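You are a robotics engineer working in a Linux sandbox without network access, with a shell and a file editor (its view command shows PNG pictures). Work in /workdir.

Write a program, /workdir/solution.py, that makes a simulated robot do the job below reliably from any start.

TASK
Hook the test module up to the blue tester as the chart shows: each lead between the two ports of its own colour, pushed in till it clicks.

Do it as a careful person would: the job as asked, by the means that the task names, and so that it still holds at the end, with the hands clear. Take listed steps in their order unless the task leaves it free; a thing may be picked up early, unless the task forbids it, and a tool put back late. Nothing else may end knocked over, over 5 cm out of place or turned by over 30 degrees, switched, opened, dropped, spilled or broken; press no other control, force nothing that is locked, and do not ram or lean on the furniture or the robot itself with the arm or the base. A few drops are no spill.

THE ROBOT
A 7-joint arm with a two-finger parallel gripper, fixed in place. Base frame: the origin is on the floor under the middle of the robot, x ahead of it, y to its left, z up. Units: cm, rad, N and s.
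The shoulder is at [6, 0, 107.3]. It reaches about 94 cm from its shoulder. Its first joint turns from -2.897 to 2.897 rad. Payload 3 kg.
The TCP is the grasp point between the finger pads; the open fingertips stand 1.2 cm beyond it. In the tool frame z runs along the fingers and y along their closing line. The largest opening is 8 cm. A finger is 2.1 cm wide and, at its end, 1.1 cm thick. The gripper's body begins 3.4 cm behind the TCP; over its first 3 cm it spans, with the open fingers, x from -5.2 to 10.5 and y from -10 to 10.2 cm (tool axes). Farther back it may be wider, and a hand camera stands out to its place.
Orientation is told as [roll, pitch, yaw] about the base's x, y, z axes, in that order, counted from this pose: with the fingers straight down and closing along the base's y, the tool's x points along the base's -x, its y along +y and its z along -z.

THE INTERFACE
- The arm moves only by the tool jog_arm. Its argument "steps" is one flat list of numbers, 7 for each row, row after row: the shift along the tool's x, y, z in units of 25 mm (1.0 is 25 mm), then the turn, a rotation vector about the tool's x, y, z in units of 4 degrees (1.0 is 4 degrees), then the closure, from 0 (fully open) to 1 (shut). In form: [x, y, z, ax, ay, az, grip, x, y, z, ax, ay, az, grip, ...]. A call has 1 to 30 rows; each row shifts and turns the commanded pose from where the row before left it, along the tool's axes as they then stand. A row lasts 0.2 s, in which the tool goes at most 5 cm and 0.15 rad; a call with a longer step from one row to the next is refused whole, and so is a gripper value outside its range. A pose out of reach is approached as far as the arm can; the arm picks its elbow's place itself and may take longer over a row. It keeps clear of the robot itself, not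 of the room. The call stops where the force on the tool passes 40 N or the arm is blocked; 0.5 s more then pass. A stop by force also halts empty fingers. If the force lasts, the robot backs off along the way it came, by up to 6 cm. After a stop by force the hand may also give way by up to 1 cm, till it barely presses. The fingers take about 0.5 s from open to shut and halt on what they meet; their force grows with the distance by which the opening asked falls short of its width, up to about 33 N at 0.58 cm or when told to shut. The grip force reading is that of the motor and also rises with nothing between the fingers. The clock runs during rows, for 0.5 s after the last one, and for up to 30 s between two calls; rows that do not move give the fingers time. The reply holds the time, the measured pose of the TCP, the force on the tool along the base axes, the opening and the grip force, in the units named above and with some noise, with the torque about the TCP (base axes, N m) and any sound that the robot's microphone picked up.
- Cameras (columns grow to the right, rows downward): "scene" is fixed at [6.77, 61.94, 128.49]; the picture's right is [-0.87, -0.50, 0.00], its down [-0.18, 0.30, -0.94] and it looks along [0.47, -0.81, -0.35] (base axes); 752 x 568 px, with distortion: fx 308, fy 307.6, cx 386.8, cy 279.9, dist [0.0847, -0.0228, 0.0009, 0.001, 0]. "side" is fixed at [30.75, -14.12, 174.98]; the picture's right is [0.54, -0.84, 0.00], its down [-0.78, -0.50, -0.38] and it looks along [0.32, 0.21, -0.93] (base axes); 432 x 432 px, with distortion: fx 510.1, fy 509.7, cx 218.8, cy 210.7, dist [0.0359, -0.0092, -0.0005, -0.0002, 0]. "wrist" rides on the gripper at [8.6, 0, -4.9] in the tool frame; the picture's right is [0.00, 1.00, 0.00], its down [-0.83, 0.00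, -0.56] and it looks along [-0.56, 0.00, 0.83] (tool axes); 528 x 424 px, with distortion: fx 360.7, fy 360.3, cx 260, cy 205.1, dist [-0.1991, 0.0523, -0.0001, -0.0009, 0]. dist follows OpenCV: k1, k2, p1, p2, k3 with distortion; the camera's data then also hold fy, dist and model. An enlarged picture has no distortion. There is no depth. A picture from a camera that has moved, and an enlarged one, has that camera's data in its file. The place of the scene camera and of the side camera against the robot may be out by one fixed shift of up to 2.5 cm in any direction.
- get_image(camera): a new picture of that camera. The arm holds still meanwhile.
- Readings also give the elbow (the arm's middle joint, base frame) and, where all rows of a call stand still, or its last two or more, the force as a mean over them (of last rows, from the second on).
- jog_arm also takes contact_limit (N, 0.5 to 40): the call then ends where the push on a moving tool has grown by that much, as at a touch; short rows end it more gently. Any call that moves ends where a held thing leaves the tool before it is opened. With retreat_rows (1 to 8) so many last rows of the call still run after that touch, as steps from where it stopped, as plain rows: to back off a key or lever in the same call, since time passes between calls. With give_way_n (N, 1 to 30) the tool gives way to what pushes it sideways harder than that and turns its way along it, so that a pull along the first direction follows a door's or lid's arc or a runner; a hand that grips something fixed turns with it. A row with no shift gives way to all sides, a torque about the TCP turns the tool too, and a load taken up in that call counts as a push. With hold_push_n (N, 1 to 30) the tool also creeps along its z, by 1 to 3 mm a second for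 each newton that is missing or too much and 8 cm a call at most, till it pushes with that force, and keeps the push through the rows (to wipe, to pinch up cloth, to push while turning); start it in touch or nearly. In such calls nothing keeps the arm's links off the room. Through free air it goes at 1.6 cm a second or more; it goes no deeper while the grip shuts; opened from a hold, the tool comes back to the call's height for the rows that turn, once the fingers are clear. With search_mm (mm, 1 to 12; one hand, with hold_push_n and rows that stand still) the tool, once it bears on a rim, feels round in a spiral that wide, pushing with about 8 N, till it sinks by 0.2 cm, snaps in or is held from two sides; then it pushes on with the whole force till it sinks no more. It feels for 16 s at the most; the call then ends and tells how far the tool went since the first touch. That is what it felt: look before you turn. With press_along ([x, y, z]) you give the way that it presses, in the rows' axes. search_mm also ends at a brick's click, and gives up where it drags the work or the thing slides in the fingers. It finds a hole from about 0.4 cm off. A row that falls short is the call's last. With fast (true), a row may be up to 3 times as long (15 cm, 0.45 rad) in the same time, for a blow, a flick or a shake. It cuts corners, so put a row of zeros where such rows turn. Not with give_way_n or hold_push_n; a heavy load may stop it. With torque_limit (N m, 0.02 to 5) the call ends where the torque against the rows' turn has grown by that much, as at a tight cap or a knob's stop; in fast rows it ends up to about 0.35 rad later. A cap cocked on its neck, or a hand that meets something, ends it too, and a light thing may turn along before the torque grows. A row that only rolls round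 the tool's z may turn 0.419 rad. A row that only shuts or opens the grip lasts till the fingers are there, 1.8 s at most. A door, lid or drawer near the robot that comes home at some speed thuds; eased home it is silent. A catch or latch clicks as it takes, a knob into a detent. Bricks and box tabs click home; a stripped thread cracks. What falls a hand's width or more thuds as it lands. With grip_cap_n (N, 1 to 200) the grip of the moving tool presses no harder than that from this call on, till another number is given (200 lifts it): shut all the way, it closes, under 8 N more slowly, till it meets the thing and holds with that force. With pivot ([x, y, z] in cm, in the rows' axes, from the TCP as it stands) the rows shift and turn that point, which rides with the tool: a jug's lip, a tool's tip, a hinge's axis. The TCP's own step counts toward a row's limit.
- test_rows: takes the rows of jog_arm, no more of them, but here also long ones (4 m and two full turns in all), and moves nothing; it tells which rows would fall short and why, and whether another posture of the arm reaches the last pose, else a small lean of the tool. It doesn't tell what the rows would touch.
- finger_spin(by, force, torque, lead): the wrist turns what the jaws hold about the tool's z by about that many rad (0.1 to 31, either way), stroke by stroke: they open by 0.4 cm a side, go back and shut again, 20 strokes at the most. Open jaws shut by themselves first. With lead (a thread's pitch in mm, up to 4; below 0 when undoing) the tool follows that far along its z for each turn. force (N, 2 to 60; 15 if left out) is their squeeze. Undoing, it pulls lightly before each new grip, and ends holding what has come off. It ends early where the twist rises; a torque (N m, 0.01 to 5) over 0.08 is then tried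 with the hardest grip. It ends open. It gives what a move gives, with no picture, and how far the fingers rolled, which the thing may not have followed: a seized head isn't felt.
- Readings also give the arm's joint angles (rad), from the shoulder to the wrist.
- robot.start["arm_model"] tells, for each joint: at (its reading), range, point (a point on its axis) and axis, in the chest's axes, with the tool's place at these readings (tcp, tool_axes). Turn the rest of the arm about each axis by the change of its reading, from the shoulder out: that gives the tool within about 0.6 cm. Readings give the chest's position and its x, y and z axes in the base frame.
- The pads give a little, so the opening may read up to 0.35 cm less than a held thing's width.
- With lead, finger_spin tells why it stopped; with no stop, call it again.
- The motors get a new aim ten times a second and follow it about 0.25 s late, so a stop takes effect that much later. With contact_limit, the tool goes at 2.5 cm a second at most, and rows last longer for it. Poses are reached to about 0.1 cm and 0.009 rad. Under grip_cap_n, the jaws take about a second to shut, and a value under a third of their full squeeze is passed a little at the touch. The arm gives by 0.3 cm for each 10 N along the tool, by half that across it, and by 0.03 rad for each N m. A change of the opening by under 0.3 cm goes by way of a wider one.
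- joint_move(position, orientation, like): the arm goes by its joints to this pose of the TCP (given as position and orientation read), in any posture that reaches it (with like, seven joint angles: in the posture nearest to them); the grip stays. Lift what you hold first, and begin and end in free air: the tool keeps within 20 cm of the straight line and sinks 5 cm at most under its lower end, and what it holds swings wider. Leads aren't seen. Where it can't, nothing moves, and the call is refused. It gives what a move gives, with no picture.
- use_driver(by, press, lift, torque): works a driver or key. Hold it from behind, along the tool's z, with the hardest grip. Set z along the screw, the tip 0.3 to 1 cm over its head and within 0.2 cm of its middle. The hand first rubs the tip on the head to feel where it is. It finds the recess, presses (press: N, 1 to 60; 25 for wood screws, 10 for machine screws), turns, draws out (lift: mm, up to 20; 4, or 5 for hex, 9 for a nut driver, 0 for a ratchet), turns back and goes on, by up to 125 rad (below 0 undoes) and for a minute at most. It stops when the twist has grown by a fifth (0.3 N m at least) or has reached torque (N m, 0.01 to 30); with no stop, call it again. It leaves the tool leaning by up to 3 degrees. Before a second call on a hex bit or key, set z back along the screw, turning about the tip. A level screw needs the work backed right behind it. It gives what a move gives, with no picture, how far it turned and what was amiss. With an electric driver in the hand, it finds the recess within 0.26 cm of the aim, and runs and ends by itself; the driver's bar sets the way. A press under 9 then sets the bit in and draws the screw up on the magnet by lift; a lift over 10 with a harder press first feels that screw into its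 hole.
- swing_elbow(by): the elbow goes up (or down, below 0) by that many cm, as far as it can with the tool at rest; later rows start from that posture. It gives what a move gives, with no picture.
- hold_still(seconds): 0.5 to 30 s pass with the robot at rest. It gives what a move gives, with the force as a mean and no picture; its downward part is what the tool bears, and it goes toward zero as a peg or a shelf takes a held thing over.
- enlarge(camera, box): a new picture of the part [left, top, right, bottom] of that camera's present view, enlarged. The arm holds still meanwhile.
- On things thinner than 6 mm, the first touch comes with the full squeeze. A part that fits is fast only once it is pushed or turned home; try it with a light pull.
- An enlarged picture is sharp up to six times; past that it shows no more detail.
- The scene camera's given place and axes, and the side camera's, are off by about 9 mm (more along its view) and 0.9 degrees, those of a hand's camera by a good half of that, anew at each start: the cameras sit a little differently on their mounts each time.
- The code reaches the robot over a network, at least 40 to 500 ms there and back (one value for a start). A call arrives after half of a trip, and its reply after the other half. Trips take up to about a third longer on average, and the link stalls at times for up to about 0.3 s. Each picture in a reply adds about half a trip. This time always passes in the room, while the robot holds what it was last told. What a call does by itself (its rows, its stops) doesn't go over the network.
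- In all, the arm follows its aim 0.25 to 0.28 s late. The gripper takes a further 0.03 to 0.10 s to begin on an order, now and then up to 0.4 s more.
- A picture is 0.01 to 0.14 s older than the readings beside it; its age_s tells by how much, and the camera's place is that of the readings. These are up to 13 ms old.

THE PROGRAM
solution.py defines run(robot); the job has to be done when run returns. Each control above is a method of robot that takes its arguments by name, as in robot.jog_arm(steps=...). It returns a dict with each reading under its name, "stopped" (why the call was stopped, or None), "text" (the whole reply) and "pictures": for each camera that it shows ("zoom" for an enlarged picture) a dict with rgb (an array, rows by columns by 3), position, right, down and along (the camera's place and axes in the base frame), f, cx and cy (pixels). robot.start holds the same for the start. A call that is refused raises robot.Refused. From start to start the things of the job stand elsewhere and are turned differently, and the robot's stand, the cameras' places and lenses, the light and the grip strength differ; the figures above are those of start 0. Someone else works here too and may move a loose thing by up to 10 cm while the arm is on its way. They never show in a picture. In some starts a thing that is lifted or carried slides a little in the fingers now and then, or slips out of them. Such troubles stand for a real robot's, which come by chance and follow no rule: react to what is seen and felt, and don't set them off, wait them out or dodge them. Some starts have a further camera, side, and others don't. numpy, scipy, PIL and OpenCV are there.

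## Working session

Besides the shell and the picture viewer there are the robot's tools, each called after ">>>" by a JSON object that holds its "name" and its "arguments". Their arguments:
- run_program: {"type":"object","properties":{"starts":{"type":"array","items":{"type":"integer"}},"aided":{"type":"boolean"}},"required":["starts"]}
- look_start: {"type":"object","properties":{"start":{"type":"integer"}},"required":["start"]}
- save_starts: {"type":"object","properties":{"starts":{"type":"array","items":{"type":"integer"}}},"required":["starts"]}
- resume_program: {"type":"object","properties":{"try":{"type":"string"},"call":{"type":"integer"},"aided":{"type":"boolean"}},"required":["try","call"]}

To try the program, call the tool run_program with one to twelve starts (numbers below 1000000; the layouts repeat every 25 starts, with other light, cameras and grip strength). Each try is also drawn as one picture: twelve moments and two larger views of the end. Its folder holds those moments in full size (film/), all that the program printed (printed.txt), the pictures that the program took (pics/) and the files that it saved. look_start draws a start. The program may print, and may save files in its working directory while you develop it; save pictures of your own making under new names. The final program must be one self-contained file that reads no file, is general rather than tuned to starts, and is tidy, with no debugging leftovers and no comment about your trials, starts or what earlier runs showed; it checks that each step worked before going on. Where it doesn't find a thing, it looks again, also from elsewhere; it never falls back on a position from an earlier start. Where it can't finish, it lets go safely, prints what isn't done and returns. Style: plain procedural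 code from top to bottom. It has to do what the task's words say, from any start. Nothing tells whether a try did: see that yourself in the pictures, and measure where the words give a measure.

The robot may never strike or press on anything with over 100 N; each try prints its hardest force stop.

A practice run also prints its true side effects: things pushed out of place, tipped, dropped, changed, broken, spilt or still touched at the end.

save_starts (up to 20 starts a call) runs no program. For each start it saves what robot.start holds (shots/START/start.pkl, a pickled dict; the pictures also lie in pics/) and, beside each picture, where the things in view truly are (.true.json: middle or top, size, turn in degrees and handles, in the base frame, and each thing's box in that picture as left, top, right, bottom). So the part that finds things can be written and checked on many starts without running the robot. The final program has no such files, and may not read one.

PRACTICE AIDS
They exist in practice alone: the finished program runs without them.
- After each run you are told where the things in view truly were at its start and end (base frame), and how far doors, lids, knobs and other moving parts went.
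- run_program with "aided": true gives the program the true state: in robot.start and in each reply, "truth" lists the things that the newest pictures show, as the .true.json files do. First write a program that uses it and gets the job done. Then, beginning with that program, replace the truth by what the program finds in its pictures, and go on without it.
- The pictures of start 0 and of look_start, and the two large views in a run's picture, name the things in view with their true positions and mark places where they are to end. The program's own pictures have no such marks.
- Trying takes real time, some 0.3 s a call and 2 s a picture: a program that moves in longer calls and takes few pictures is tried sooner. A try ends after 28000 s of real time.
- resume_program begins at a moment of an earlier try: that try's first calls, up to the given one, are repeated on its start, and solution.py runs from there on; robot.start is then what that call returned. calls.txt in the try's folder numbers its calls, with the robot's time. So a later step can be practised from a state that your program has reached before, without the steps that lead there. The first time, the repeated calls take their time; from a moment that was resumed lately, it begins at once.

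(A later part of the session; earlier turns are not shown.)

View /tmp/m1.png

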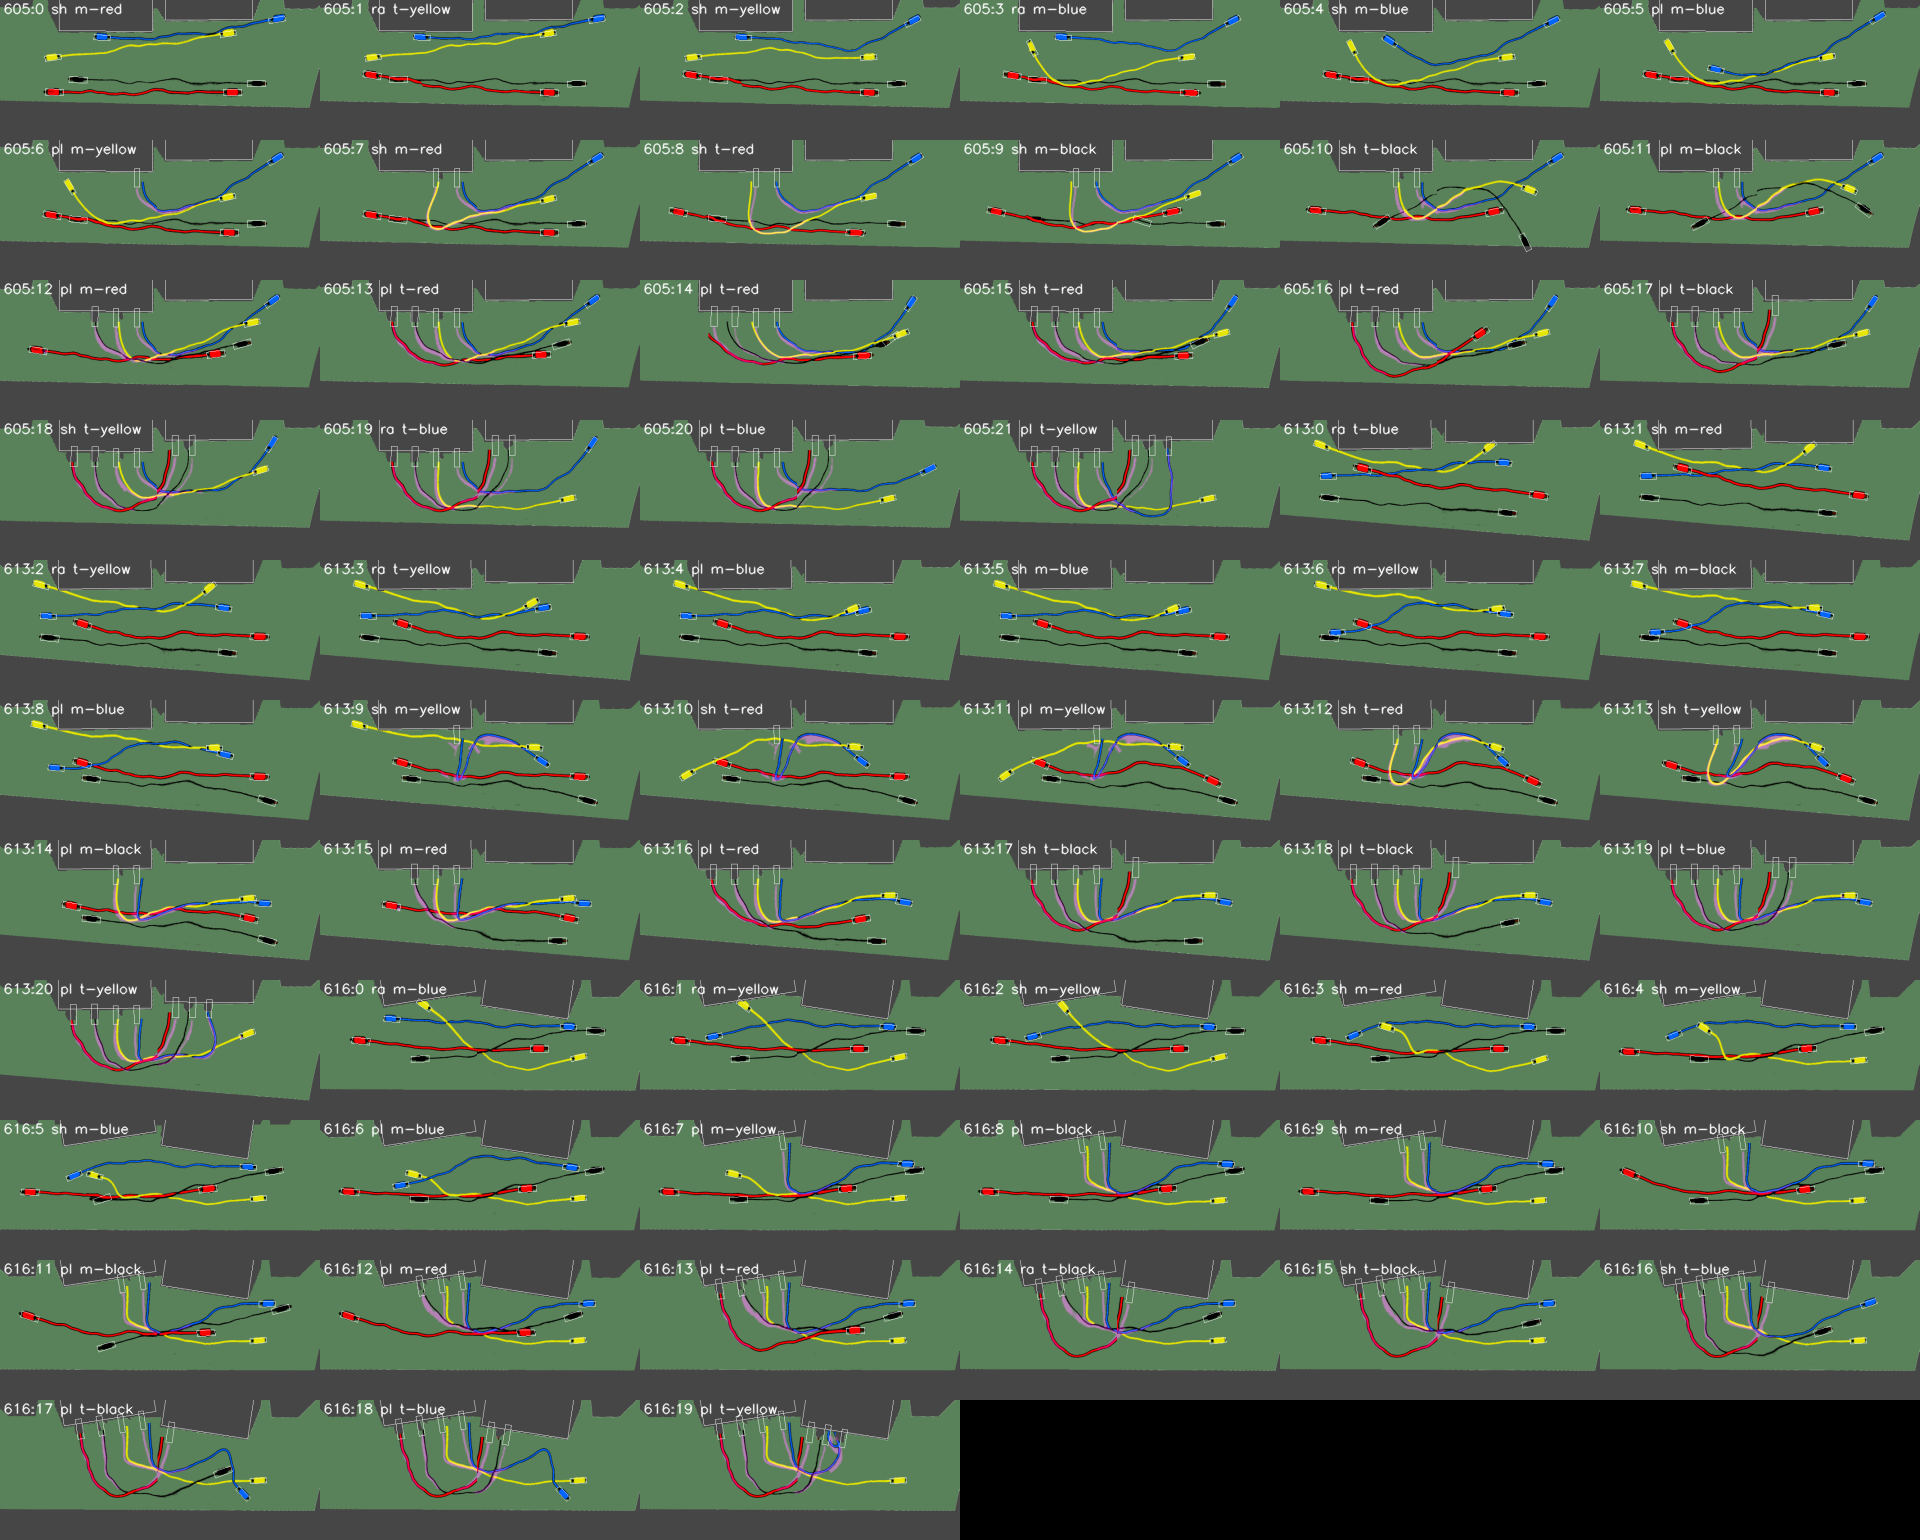

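View /tmp/m.png

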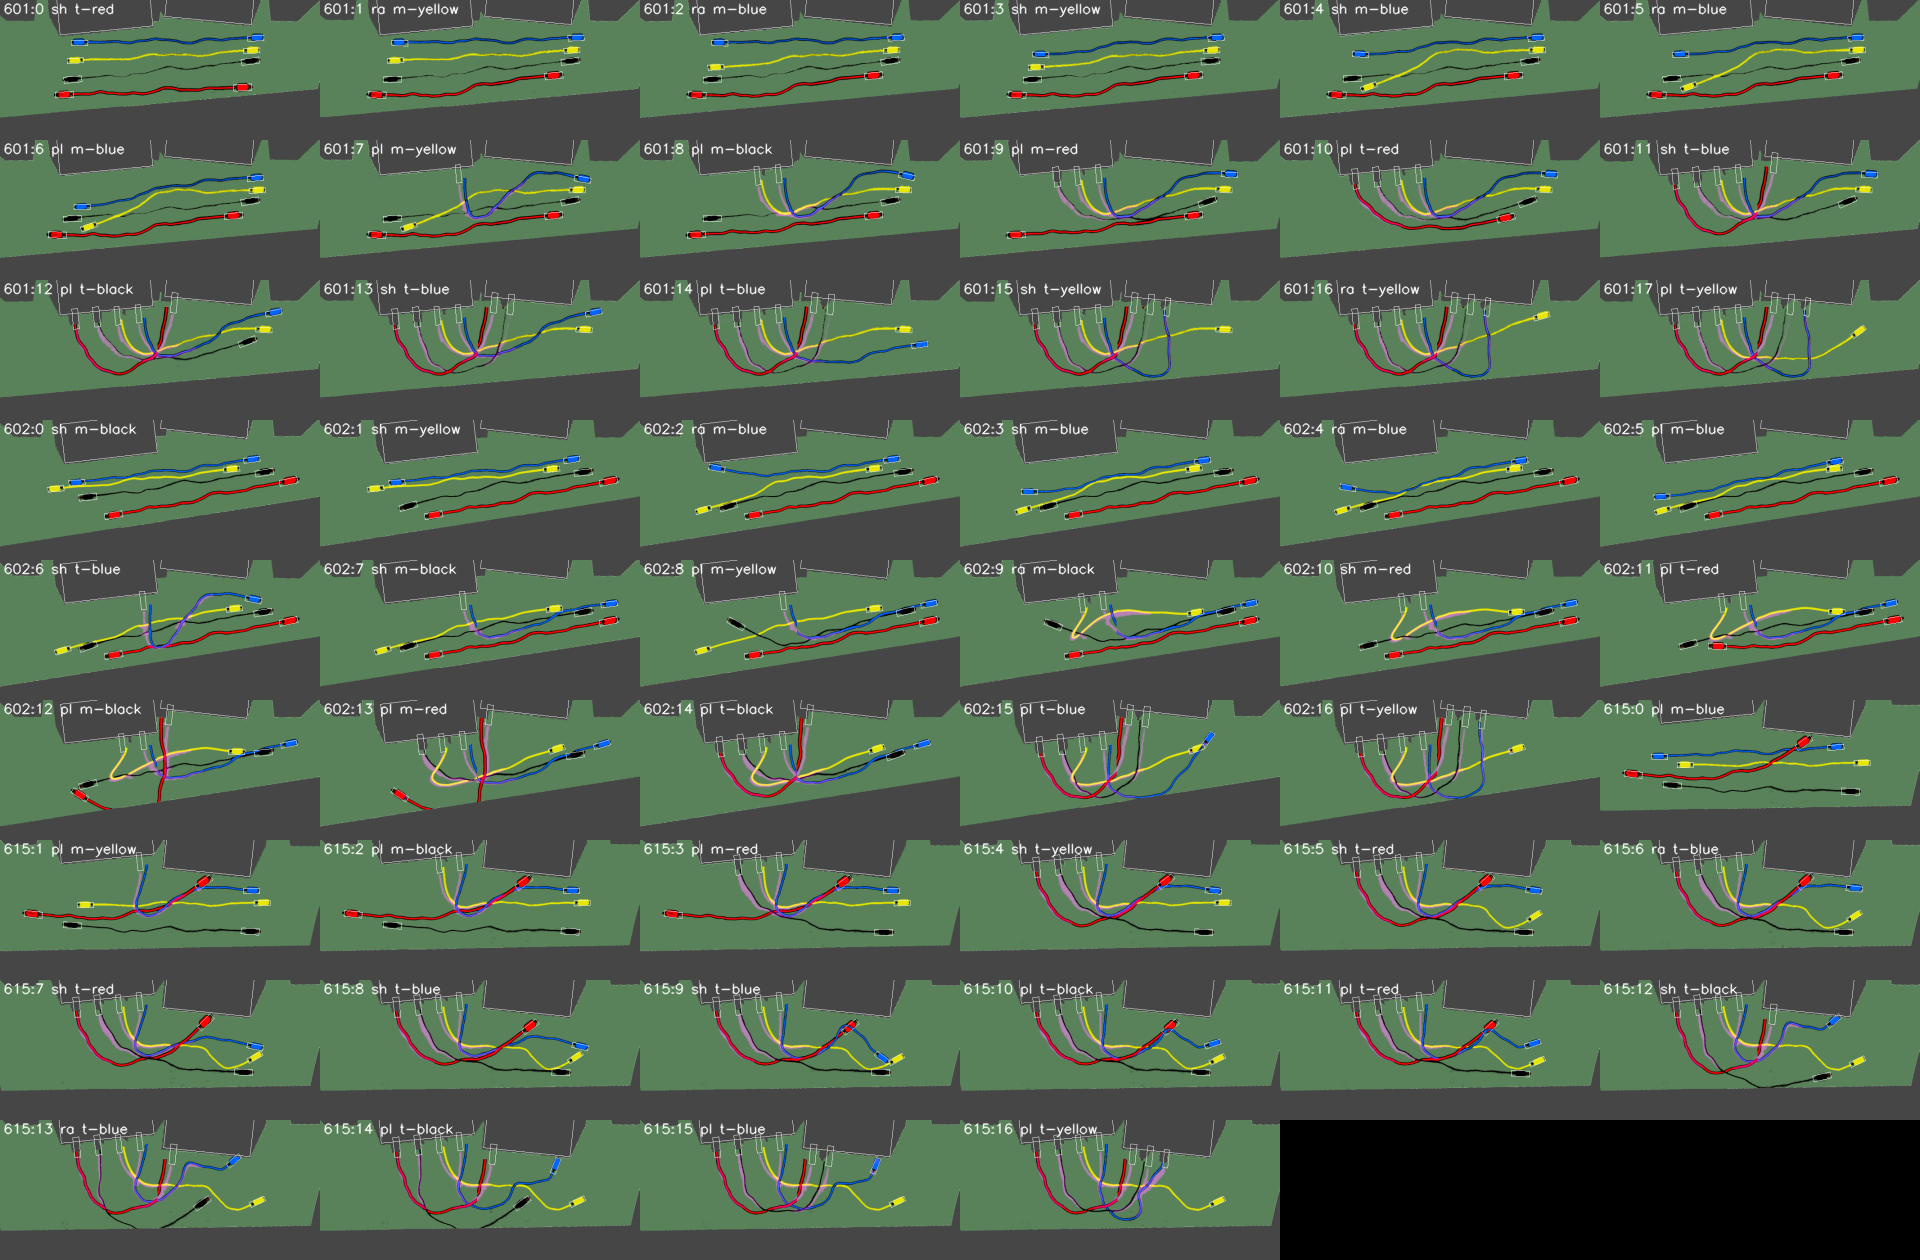

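```bash
cd /workdir; ls; ls dev; wc -l dev/p*.py solution.py; cat dev/p1.py
```

```text
dev
pics
runs
shots
solution.py
start0
__pycache__
base.py
build.sh
dbg.py
drags.py
ed.py
g.py
keep
maps.py
mont.py
p1.py
p1_run012.py
p1_run016.py
p1_run019.py
p1_run021.py
p1_run023.py
p2.py
p2_run012.py
p2_run016.py
p2_run019.py
p2_run021.py
p2_run023.py
p3.py
p3_old.py
p3_run012.py
p3_run016.py
p3_run019.py
p3_run021.py
p3_run023.py
p9.py
pair.py
rests.py
solution_run010.py
solution_run019.py
solution_run021.py
strip.py
trace.py
util.py
   449 dev/p1.py
   424 dev/p1_run012.py
   435 dev/p1_run016.py
   438 dev/p1_run019.py
   447 dev/p1_run021.py
   449 dev/p1_run023.py
   387 dev/p2.py
   319 dev/p2_run012.py
   323 dev/p2_run016.py
   333 dev/p2_run019.py
   335 dev/p2_run021.py
   357 dev/p2_run023.py
   943 dev/p3.py
   549 dev/p3_old.py
   650 dev/p3_run012.py
   772 dev/p3_run016.py
   834 dev/p3_run019.py
   865 dev/p3_run021.py
   937 dev/p3_run023.py
    62 dev/p9.py
     9 dev/pair.py
  1869 solution.py
 12186 total
"""Hook the test module up to the tester: each lead between the two ports of its own colour.

Lengths are in cm, forces in N. A heading is an angle about the vertical in degrees; a tilt is
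how far the fingers point ahead of straight down, away from the wrist camera.
"""
import collections
import copy
import functools
import itertools
from types import SimpleNamespace

import cv2
import numpy as np
from scipy import ndimage, sparse
from scipy.optimize import least_squares
from scipy.sparse.csgraph import dijkstra
from scipy.spatial.transform import Rotation

UP = np.array([0.0, 0.0, 1.0])
SHOULDER = np.array([6.0, 0.0, 107.3])
FINGERS_DOWN = np.diag([-1.0, 1.0, -1.0])
COLOURS = ("red", "black", "yellow", "blue")
BRIGHT_COLOURS = ("red", "yellow", "blue")
BENCH_GREEN = np.array([112.0, 138.0, 114.0])

# The two boxes, measured from the middle of their row of ports; ports by their offset to the left.
BOX_KINDS = {
    "module": dict(width=31.0, depth=13.0, height=8.8,
                   ports=dict(red=10.5, black=3.5, yellow=-3.5, blue=-10.5)),
    "tester": dict(width=29.0, depth=15.0, height=13.0,
                   ports=dict(red=11.2, black=5.6, blue=0.0, yellow=-11.2)),
}
PORT_HEIGHT = 4.8
DISC_RADIUS = 1.5

# A plug is an eight-sided body with a pin in front and a black boot behind.
BODY_LENGTH = 3.4
BOOT_LENGTH = 1.1
BODY_RADIUS = dict(red=1.0, black=1.0, yellow=0.85, blue=0.85)
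PIN_LENGTH = dict(red=1.5, black=1.5, yellow=0.9, blue=0.9)
LEAD_RADIUS = dict(red=0.28, black=0.28, yellow=0.19, blue=0.19)
LEAD_LENGTH = 54.0

# The gripper's body, the camera and the wrist, outlined by edges along the tool's y: (x, z, half length).
HAND_EDGES = ((-3.1, -3.4, 10.1), (0.0, -3.4, 10.1), (3.1, -3.4, 10.1), (0.0, -6.2, 11.0), (0.0, -9.0, 11.0),
              (-3.7, -3.7, 6.5), (-3.7, -5.3, 9.7), (-4.7, -5.0, 6.5), (-5.2, -5.0, 2.0), (-5.5, -6.4, 6.5),
              (-5.6, -9.0, 7.0), (-3.3, -9.0, 10.1), (3.7, -4.5, 5.0), (3.6, -5.9, 9.5), (3.8, -9.0, 9.5),
              (7.8, -4.0, 1.5), (9.6, -5.0, 1.5), (10.6, -6.4, 1.5), (10.9, -9.0, 1.5),
              (5.2, -10.5, 10.0), (5.2, -13.0, 10.0), (5.2, -15.5, 10.0), (-5.2, -12.0, 10.0), (0.0, -13.0, 11.0))

# Inner ports come first, so that no plug has to be carried round a lead that already hangs from a port.
PORT_ORDER = (("module", "blue"), ("module", "yellow"), ("module", "black"), ("module", "red"),
              ("tester", "red"), ("tester", "black"), ("tester", "blue"), ("tester", "yellow"))

# The fingertips stay this far above the bench, so that a lead beside a plug is not pinched with it.
TIP_GAP = 0.45
# A lead that runs along a box can be gripped once it lies this far from it.
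GRIP_GAP = 7.8
# The hand is turned at this small tilt, where the wrist is well bent and its joints cannot flip over.
UPRIGHT = 8.0
HOVER_HEIGHT = 14.0
MAP_CELL = 0.15
MOST_MOVES = 56


class GiveUp(Exception):
    """The job cannot be carried on."""


# ---------------------------------------------------------------- geometry

def ahead(heading):
    return np.array([np.cos(np.radians(heading)), np.sin(np.radians(heading)), 0.0])


def leftward(heading):
    return ahead(heading + 90.0)


def heading_of(vector):
    return float(np.degrees(np.arctan2(vector[1], vector[0])))


def wrap(angle):
    return (angle + 180.0) % 360.0 - 180.0


def frame(heading, rise=0.0):
    """Axes (ahead, left, up) of something with this heading whose nose is raised by `rise`."""
    (cos, level), (sin, steep) = np.cos(np.radians([heading, rise])), np.sin(np.radians([heading, rise]))
    return np.array([[cos * level, -sin, -cos * steep], [sin * level, cos, -sin * steep], [steep, 0.0, level]])


def hand_axes(heading, tilt, lean=0.0):
    """Tool axes; `lean` raises the hand's left end."""
    cos, sin = np.cos(np.radians(lean)), np.sin(np.radians(lean))
    return frame(heading) @ np.array([[1, 0, 0], [0, cos, -sin], [0, sin, cos]]) @ frame(0.0, tilt) @ FINGERS_DOWN


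# ---------------------------------------------------------------- the arm

def take_reading(job, reply):
    job.reply = reply
    job.tcp = np.array(reply["position"], float)
    job.axes = Rotation.from_euler("xyz", reply["orientation"]).as_matrix() @ FINGERS_DOWN
    job.joints = np.array(reply["joint angles"], float)
    job.snaps += sum(line.count("snap") + line.count("click")
                     for line in reply["text"].splitlines() if line.startswith("heard"))


def send_rows(job, rows, **options):
    """Run rows of jog_arm; returns False if they were stopped."""
    for first in range(0, len(rows), 30):
        steps = [float(value) for row in rows[first:first + 30] for value in row]
        take_reading(job, job.robot.jog_arm(steps=steps, **options))
        if job.reply["stopped"]:
            if not options or 'its limit' in job.reply['stopped']: print('  STOP', options, job.reply['stopped'][:150], job.tcp, job.joints)  # DBG
            job.aim = (job.tcp, job.axes)
            return False
    return True


def follow(job, poses, step=4.0, **options):
    """Move in straight lines through (position, axes) poses; returns whether the last was reached."""
    rows = []
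    for position, axes in poses:
        shift = position - job.aim[0]
        turn = Rotation.from_matrix(job.aim[1].T @ axes).as_rotvec()
        count = int(max(np.linalg.norm(shift) / step, np.linalg.norm(turn) / 0.12)) + 1
        for row in range(count):
            now = job.aim[1] @ Rotation.from_rotvec(turn * row / count).as_matrix()
            rows.append([*(now.T @ shift / count / 2.5), *(np.degrees(turn) / count / 4.0), job.grip])
        job.aim = (np.array(position, float), axes)
    if not send_rows(job, rows, **options):
        return False
    turn_left = Rotation.from_matrix(job.axes.T @ job.aim[1]).magnitude()
    if np.linalg.norm(job.aim[0] - job.tcp) > 1.2 or turn_left > 0.06:
        print('  SHORT', (job.aim[0]-job.tcp).round(1), round(turn_left,2), job.joints)  # DBG
        job.aim = (job.tcp, job.axes)
        return False
    return True


def go(job, position, axes, step=4.0, **options):
    return follow(job, [(position, axes)], step, **options)


def trim(job, position, axes, tolerance=0.06):
    """Take out the small error that is left between the measured pose and the wanted one."""
    for _ in range(3):
        turn_left = Rotation.from_matrix(job.axes.T @ axes).magnitude()
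        if np.linalg.norm(position - job.tcp) < tolerance and turn_left < 0.012:
            return
        share = 0.75
        turn = Rotation.from_matrix(job.axes.T @ axes).as_rotvec()
        job.aim = (position - share * (position - job.tcp),
                   axes @ Rotation.from_rotvec(-share * turn).as_matrix())
        go(job, position, axes)


def set_opening(job, width):
    job.grip = float(np.clip(1.0 - width / 8.0, 0.0, 1.0))
    send_rows(job, [[0, 0, 0, 0, 0, 0, job.grip]])


def arm_pose(job, joints):
    """TCP, tool axes and Jacobian that the arm's model gives for these joint angles."""
    model = job.robot.start["arm_model"]
    turn, shift, axes, points = np.eye(3), np.zeros(3), [], []
    for angle, rest, point, axis in zip(joints, model["at"], model["point"], model["axis"]):
        axes.append(turn @ axis)
        points.append(turn @ point + shift)
        joint = cv2.Rodrigues(np.array(axis) * (angle - rest))[0]
        shift = shift + turn @ (point - joint @ point)
        turn = turn @ joint
    tcp = turn @ model["tcp"] + shift
    jacobian = np.vstack([np.cross(axes, tcp - np.array(points)).T, 30.0 * np.array(axes).T])
    return tcp + job.robot.start["chest position"], turn @ np.array(model["tool_axes"]).T, jacobian


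def bearing_of(position):
    """The heading of a place as seen from the shoulder."""
    return heading_of(position - SHOULDER)


def wrist_angle(position, axes):
    """Roughly where the last joint stands in this pose, in degrees."""
    return wrap(bearing_of(position) - heading_of(axes[:, 1]) + 135.0) - 45.0


def posture_for(job, position, axes):
    """Joint angles with the elbow up that reach the pose with some room to spare, or None."""
    low, high = (np.array(job.robot.start["arm_model"]["range"]) + [0.1, -0.1]).T
    high[1], low[2], high[2], low[3] = 1.35, -1.3, 1.3, 0.62
    joints = np.array([np.radians(bearing_of(position)), 0.6, 0.0, 1.9, 0.0, 0.6, np.radians(wrist_angle(position, axes))])
    for _ in range(25):
        joints = np.clip(joints, low, high)
        tcp, tool, jacobian = arm_pose(job, joints)
        error = np.r_[position - tcp, 30.0 * cv2.Rodrigues(axes @ tool.T)[0].ravel()]
        if np.linalg.norm(error) < 0.1:
            return joints
        freedom = np.array([1.0, 1.0, 0.3, 1.0, 1.0, 1.0, 1.0])
        for _ in range(2):
            free = jacobian * freedom
            change = freedom * (free.T @ np.linalg.solve(free @ free.T + 0.5 * np.eye(6), error))
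            freedom[((joints <= low) & (change < 0)) | ((joints >= high) & (change > 0))] = 0.0
        joints = joints + change * min(1.0, 0.4 / (np.abs(change).max() + 1e-9))
    return None


def travel(job, position, axes):
    """Go to a pose high over the bench and leave the arm in its plain elbow-up posture."""
    joints = posture_for(job, position, axes)
    if joints is None:
        return False
    orientation = Rotation.from_matrix(axes @ FINGERS_DOWN).as_euler("xyz")
    try:
        take_reading(job, job.robot.joint_move(position=position.tolist(), orientation=orientation.tolist(),
                                               like=joints.tolist()))
    except job.robot.Refused:
        return go(job, position, axes)
    job.aim = (job.tcp, job.axes)
    if job.reply['stopped']: print('  TRAVEL STOP', job.reply['stopped'][:150], job.tcp, position.round(1))  # DBG
    return not job.reply["stopped"]


# ---------------------------------------------------------------- the wrist camera

def photograph(job):
    """A wrist picture, white-balanced on the green bench, with a map for each lead colour."""
    take_reading(job, job.robot.hold_still(seconds=0.6))
    view = develop(job.robot.get_image(camera="wrist")["pictures"]["wrist"])
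    view.tcp, view.tool, view.opening = job.tcp, job.axes, job.reply["opening"]
    return view


def develop(picture):
    rgb = cv2.GaussianBlur(picture["rgb"].astype(np.float32), (0, 0), 0.6)
    r, g, b = rgb.transpose(2, 0, 1)
    green = (g > 1.07 * r) & (g > 1.05 * b) & (b > 0.55 * g) & (r > 0.55 * g) & (g > 40)
    if green.mean() > 0.08:
        rgb = rgb * (BENCH_GREEN / np.median(rgb[green], axis=0)).astype(np.float32)
    r, g, b = rgb.transpose(2, 0, 1)
    total = r + g + b + 6.0
    greenness = (g - (r + b) / 2) / total
    chroma = (rgb.max(2) - rgb.min(2)) / total
    maps = dict(red=ramp((r - g) / total, 0.12, 0.32),
                yellow=ramp((np.minimum(r, g) - b) / total, 0.10, 0.22) * ramp((r - g) / total, 0.24, 0.16),
                blue=ramp((b - np.maximum(r, g)) / total, 0.03, 0.15),
                black=(ramp(greenness * total, 14, 7) * ramp(greenness, 0.068, 0.05)
                       * ramp(total, 470, 400) * ramp(chroma, 0.19, 0.13)))
    bench = ramp(greenness, 0.025, 0.05) * ramp(chroma, 0.2, 0.15) * (g > r) * (g > b)
    lens = np.array([[picture["f"], 0, picture["cx"]], [0, picture["fy"], picture["cy"]], [0, 0, 1.0]])
    return SimpleNamespace(rgb=rgb, maps=maps, bench=bench, lens=lens, dist=np.array(picture["dist"], float),
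                           place=np.array(picture["position"], float),
                           axes=np.stack([picture["right"], picture["down"], picture["along"]], axis=1))


def ramp(values, zero_at, one_at):
    return np.clip((values - zero_at) / (one_at - zero_at), 0.0, 1.0)


def camera_pose(view, mount):
    """Place and axes of the camera, corrected by how it really sits on its mount."""
    return view.place + view.axes @ mount[:3], view.axes @ cv2.Rodrigues(mount[3:6])[0]


def project(view, mount, points):
    place, axes = camera_pose(view, mount)
    local = (points - place) @ axes
    flat = local[..., :2] / np.maximum(local[..., 2:], 0.5)
    x, y = flat[..., 0], flat[..., 1]
    k1, k2, p1, p2, k3 = view.dist
    r2 = np.minimum(x * x + y * y, 2.0)
    radial = 1 + r2 * (k1 + r2 * (k2 + r2 * k3))
    column = x * radial + 2 * p1 * x * y + p2 * (r2 + 2 * x * x)
    row = y * radial + 2 * p2 * x * y + p1 * (r2 + 2 * y * y)
    return np.stack([column, row], axis=-1) * np.diag(view.lens)[:2] + view.lens[:2, 2]


def sight_lines(view, mount, pixels):
    place, axes = camera_pose(view, mount)
    flat = cv2.undistortPoints(np.array(pixels, float).reshape(-1, 1, 2), view.lens, view.dist)[:, 0]
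    return place, np.c_[flat, np.ones(len(flat))] @ axes.T


def look_at(job, target, heading, tilt, distance, mover=go):
    """Put the target in the middle of the picture from this distance and photograph it."""
    axes = hand_axes(heading, tilt)
    position = target - axes @ (job.camera_place + distance * job.camera_along)
    if posture_for(job, position, axes) is None or not mover(job, position, axes):
        return None
    return photograph(job)


# ---------------------------------------------------------------- finding the boxes

def find_discs(view):
    """The coloured rings round the ports, as (colour, middle pixel, long axis in pixels)."""
    discs = []
    rows, columns = view.bench.shape
    for colour in BRIGHT_COLOURS:
        mask = view.maps[colour] > 0.5
        for outline in cv2.findContours(mask.astype(np.uint8), cv2.RETR_LIST, cv2.CHAIN_APPROX_NONE)[0]:
            moments = cv2.moments(outline)
            left, top, width, height = cv2.boundingRect(outline)
            is_hole = cv2.contourArea(outline, oriented=True) > 0
            if is_hole or moments["m00"] < 45 or min(left, top, columns - left - width, rows - top - height) < 2:
                continue
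            short, long = sorted(cv2.fitEllipse(outline)[1])
            misfit = abs(moments["m00"] / (np.pi / 4 * short * long) - 1)
            solidity = moments["m00"] / cv2.contourArea(cv2.convexHull(outline))
            if short < 0.35 * long or misfit > 0.04 or solidity < 1 - 1.1 / np.sqrt(moments["m00"]):
                continue
            middle = np.array([moments["m10"], moments["m01"]]) / moments["m00"]
            brightness = view.rgb[top:top + height, left:left + width].max(2)
            inner = view.rgb[round(middle[1]), round(middle[0])].max()
            if inner < 0.85 * np.median(brightness[mask[top:top + height, left:left + width]]):
                discs.append((colour, middle, long + 1.0))
    return discs


def port_place(box, colour):
    return box.middle + BOX_KINDS[box.kind]["ports"][colour] * leftward(box.heading)


def find_box(view, mount, kind):
    """A box from one picture: three rings on a level line with the spacing of its ports."""
    discs = find_discs(view)
    offsets = np.array([BOX_KINDS[kind]["ports"][colour] for colour in BRIGHT_COLOURS])
    best, best_misfit = None, 0.45
    for trio in itertools.product(*[[disc for disc in discs if disc[0] == colour] for colour in BRIGHT_COLOURS]):
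        place, lines = sight_lines(view, mount, [disc[1] for disc in trio])
        if lines[:, 2].max() > -0.1:
            continue
        unit_drop = lines / -lines[:, 2:]
        slope, middle = np.polyfit(offsets, unit_drop, 1)
        drop = 1 / np.linalg.norm(slope)
        misfit = drop * np.abs(unit_drop - middle - np.outer(offsets, slope)).max()
        radii = np.array([disc[2] for disc in trio]) * drop / -lines[:, 2] / view.lens[0, 0] / 2
        heading = heading_of(slope) - 90.0
        if misfit < best_misfit and abs(radii.mean() / DISC_RADIUS - 1) < 0.15 and middle @ ahead(heading) > 0:
            best = SimpleNamespace(kind=kind, middle=place + drop * middle, heading=heading)
            best_misfit = misfit
    return best


def disc_middle(view, mount, box, colour):
    """Where the middle of the area of a port's ring should lie in the picture."""
    turn = np.linspace(0, 2 * np.pi, 12, endpoint=False)[:, None]
    rim = port_place(box, colour) + DISC_RADIUS * (np.cos(turn) * leftward(box.heading) + np.sin(turn) * UP)
    pixels = project(view, mount, rim)
    following = np.roll(pixels, 1, axis=0)
    areas = pixels[:, 0] * following[:, 1] - pixels[:, 1] * following[:, 0]
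    return areas @ (pixels + following) / (3 * areas.sum())


def match_discs(job, view, reach):
    """Pair the rings in a picture with the ports that lie within `reach` of them."""
    matches = []
    for colour, middle, size in find_discs(view):
        for box in job.boxes.values():
            if np.linalg.norm(disc_middle(view, job.mount, box, colour) - middle) < size * reach / (2 * DISC_RADIUS):
                matches.append(SimpleNamespace(view=view, kind=box.kind, colour=colour, middle=middle))
    return matches


def adjust(job):
    """Fit the camera's mount and the boxes to the rings seen; returns the error left, in pixels."""
    kinds = list(job.boxes)

    def unpack(values):
        return {kind: SimpleNamespace(kind=kind, middle=part[:3], heading=part[3])
                for kind, part in zip(kinds, values[6:].reshape(-1, 4))}

    def errors(values):
        boxes = unpack(values)
        pixels = [disc_middle(match.view, values[:6], boxes[match.kind], match.colour) - match.middle
                  for match in job.matches]
        return np.r_[np.ravel(pixels), 0.3 * values[:3], 15.0 * values[3:6], 0.01 * (values[6:] - first[6:])]

    first = np.concatenate([job.mount] + [np.r_[box.middle, box.heading] for box in job.boxes.values()])
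    fit = least_squares(errors, first, loss="soft_l1", f_scale=0.4, x_scale="jac")
    job.mount, job.boxes = fit.x[:6], unpack(fit.x)
    return float(np.median(np.linalg.norm(fit.fun[:2 * len(job.matches)].reshape(-1, 2), axis=1)))


def update_box(job, found, tolerance=0.0):
    """Take a box's place as found unless it is known to within `tolerance`; returns whether it was taken."""
    known = found and job.boxes.get(found.kind)
    if found is None or known and all(np.linalg.norm(port_place(found, colour) - port_place(known, colour)) < tolerance
                                      for colour in COLOURS):
        return False
    if tolerance: print('  MOVED', found, known)  # DBG
    job.boxes[found.kind] = found
    job.matches = [match for match in job.matches if match.kind != found.kind]
    return True


def search_boxes(job):
    """Look round from above until both boxes have been seen."""
    bearing = bearing_of(job.tcp)
    shoulder = np.r_[SHOULDER[:2], job.tcp[2]]
    for radius, rise, tilt in ((38.0, 0.0, 8.0), (46.0, -3.0, 16.0), (32.0, 8.0, 4.0)):
        for swing in (0, 25, -25, 50, -50, 80, -80):
            heading = bearing + swing
            if job.boxes and swing:
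                known = next(iter(job.boxes.values()))
                other = known.middle + leftward(known.heading) * (30.0 if known.kind == "tester" else -30.0)
                heading = bearing_of(other) + 0.2 * swing
            if not travel(job, shoulder + radius * ahead(heading) + rise * UP, hand_axes(heading, tilt)):
                continue
            view = photograph(job)
            for kind in BOX_KINDS.keys() - job.boxes.keys():
                update_box(job, find_box(view, job.mount, kind))
            if len(job.boxes) == 2:
                return
    raise GiveUp("the module and the tester were not both found")


def set_station(job):
    """The bench's height, and the place and heading of the two boxes taken together."""
    job.centre = np.mean([box.middle for box in job.boxes.values()], axis=0) - PORT_HEIGHT * UP
    job.heading = heading_of(sum(ahead(box.heading) for box in job.boxes.values()))
    job.bench = job.centre[2]


def measure_boxes(job, kinds):
    """Photograph the rows of ports from several sides to fix these boxes and the camera's mount."""
    def rings_seen(kind):
        return sum(match.kind == kind for match in job.matches)

    near = ((0, 5, 36.0), (35, 18, 27.0), (-35, 18, 27.0), (0, 28, 22.0))
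    for stations in (near, ((0, 0, 42.0), (20, 0, 32.0), (-20, 25, 25.0)), near):
        for kind in kinds:
            for swing, tilt, distance in stations:
                box = job.boxes[kind]
                view = look_at(job, box.middle + 2.0 * UP, box.heading + swing, tilt, distance,
                               travel if tilt < 10 else go)
                if view:
                    update_box(job, find_box(view, job.mount, kind), 2.5 if rings_seen(kind) else 0.0)
                    job.matches += match_discs(job, view, 3.0)
                    if job.matches:
                        adjust(job)
            go(job, job.tcp + 10.0 * UP, job.axes)
        print('DBG calib', [rings_seen(k) for k in BOX_KINDS], round(adjust(job), 3), [(b.middle.round(2), round(b.heading, 2)) for b in job.boxes.values()])  # DBG
        if min(map(rings_seen, kinds)) >= 7 and adjust(job) < 0.6:
            return
    raise GiveUp("the ports could not be measured")
```

```bash
cd /workdir; cat dev/p9.py; cat dev/dbg.py; cat dev/build.sh; ls /tmp/*.py
```

```text
def new_job(robot):
    job = SimpleNamespace(robot=robot, grip=0.0, snaps=0, bench=0.0, mount=np.zeros(6), boxes={}, matches=[],
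                          seated=set(), plugs=[], tries=collections.Counter(), vain_pushes=collections.Counter(),
                          failed=[], nudged=set())
    take_reading(job, robot.start)
    job.aim = (job.tcp, job.axes)
    picture = robot.start["pictures"]["wrist"]
    job.camera_place = job.axes.T @ (picture["position"] - job.tcp)
    job.camera_along = job.axes.T @ picture["along"]
    return job


def connect_leads(job):
    """Look, make the most pressing move and look again, until every plug is seen to be home."""
    for _ in range(MOST_MOVES):
        while job.nudged:
            find_box_again(job, job.nudged.pop())
        if len(job.seated) == len(PORT_ORDER):
            standing_out = check_ports(job)
            if not standing_out and len(job.seated) == len(PORT_ORDER):
                return
            for kind, plug in standing_out:
                push_again(job, kind, plug)
            continue
        survey(job)
        dump(job, _); job.moves = _ + 1  # DBG
        move = next_move(job)
        if move is None:
            raise GiveUp("no loose plug can be found and reached")
        action, plan = move
        print(_, action.__name__, *plan.plug.port, 't', job.reply['time'], sum(p.seen for p in job.plugs), '/', 8 - len(job.seated))  # DBG
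        job.tries[action, plan.plug.port] += 1
        action(job, plan)
    raise GiveUp("too many attempts")


def clear_off(job):
    """Set down whatever is still in the fingers and lift the hand away."""
    job.aim = (job.tcp, job.axes)
    if job.grip == 1.0 and job.reply["opening"] > 0.06:
        go(job, np.r_[job.tcp[:2], job.bench + 2.2], job.axes, step=0.5, contact_limit=4.0)
        let_go(job, 3.5)
    rise_clear(job, 24.0)


def run(robot):
    job = new_job(robot)
    quiet()  # DBG
    try:
        search_boxes(job)
        measure_boxes(job, list(BOX_KINDS))
        set_station(job)
        connect_leads(job)
        loud('All done', job.reply['time'], job.moves)  # DBG
        print("All four leads are plugged in.")
    except (GiveUp, robot.Refused) as reason:
        missing = [f"{colour} in the {kind}" for kind, colour in PORT_ORDER if (kind, colour) not in job.seated]
        loud('NOT done', reason, missing)  # DBG
        print(f"Not done ({reason}). Not plugged in: {', '.join(missing) or 'none, but not all checked'}.")
    clear_off(job)


import builtins, pickle
_log = []
def print(*a, **k):
    if _log:
        builtins.print(*a, **k, file=_log[0], flush=True)
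    else:
        builtins.print(*a, **k)
def quiet():
    _log.append(open('log.txt', 'w'))
def loud(*a):
    builtins.print(*a)
_notes = []
def note(job, name, value):
    _notes.append((name, job.reply['time'], value)); pickle.dump(_notes, open('notes.pkl', 'wb'))
def drawmap(job):
    m=job.map; im=np.zeros(m['red'].shape+(3,))
    for k,c in dict(bench=(90,130,90),red=(0,0,255),yellow=(0,230,230),blue=(255,100,0)).items(): im+=m[k][...,None]*np.array(c)
    im+=((m['seen']==0)*70)[...,None]; im+=np.max(list(job.others_hanging.values()),axis=0)[...,None]*np.array([90,0,90]); im=np.clip(im,0,255).astype(np.uint8)
    for c,ax,lo,hi in fixed_blocks(job)+[plug_block(p) for p in job.plugs]:
        a=map_cells(job,c+np.array([[lo[0],lo[1],0],[hi[0],lo[1],0],[hi[0],hi[1],0],[lo[0],hi[1],0]])@ax.T); cv2.polylines(im,[a.round().astype(np.int32)],True,(255,255,255),1)
    return im[::-1,::-1][30:400,60:820].copy()
def dump(job, step):
    cv2.imwrite(f'map{step:02d}.png',drawmap(job))
    h=lambda m:{k:(v*255).astype(np.uint8) if k!='seen' else v.astype(np.float16) for k,v in m.items()}
    import gzip
    pickle.dump(dict(mount=job.mount,boxes=job.boxes,seated=job.seated,plugs=job.plugs,failed=job.failed,tries={(k[0].__name__,)+k[1:]:v for k,v in job.tries.items()},map=h(job.map),hang=h(job.others_hanging),inland=job.inland.astype(np.float16)),gzip.open(f'state{step:02d}.pkl.gz','wb',1))
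#!/bin/bash
cd /workdir
if [ "$1" = final ]; then cat dev/p1.py dev/p2.py dev/p3.py dev/p9.py | grep -v '# DBG$' > solution.py
else cat dev/p1.py dev/p2.py dev/p3.py dev/p9.py dev/dbg.py > solution.py; fi
cp solution.py /tmp/sol.py; python -m py_compile solution.py && python -m pyflakes solution.py 2>/dev/null; rm -rf __pycache__
/tmp/a.py
/tmp/all.py
/tmp/b.py
/tmp/bx.py
/tmp/c.py
/tmp/c2.py
/tmp/d.py
/tmp/drags.py
/tmp/e.py
/tmp/e1.py
/tmp/e2.py
/tmp/e3.py
/tmp/e4.py
/tmp/e5.py
/tmp/e6.py
/tmp/ed.py
/tmp/f.py
/tmp/g.py
/tmp/h.py
/tmp/mont.py
/tmp/nr.py
/tmp/nr2.py
/tmp/order.py
/tmp/ov.py
/tmp/pair.py
/tmp/ps.py
/tmp/pu.py
/tmp/rests.py
/tmp/rr.py
/tmp/sol.py
/tmp/t.py
/tmp/t1.py
/tmp/t2.py
/tmp/t3.py
/tmp/t4.py
/tmp/t5.py
/tmp/t6.py
/tmp/t7.py
/tmp/tr.py
/tmp/tv.py
```

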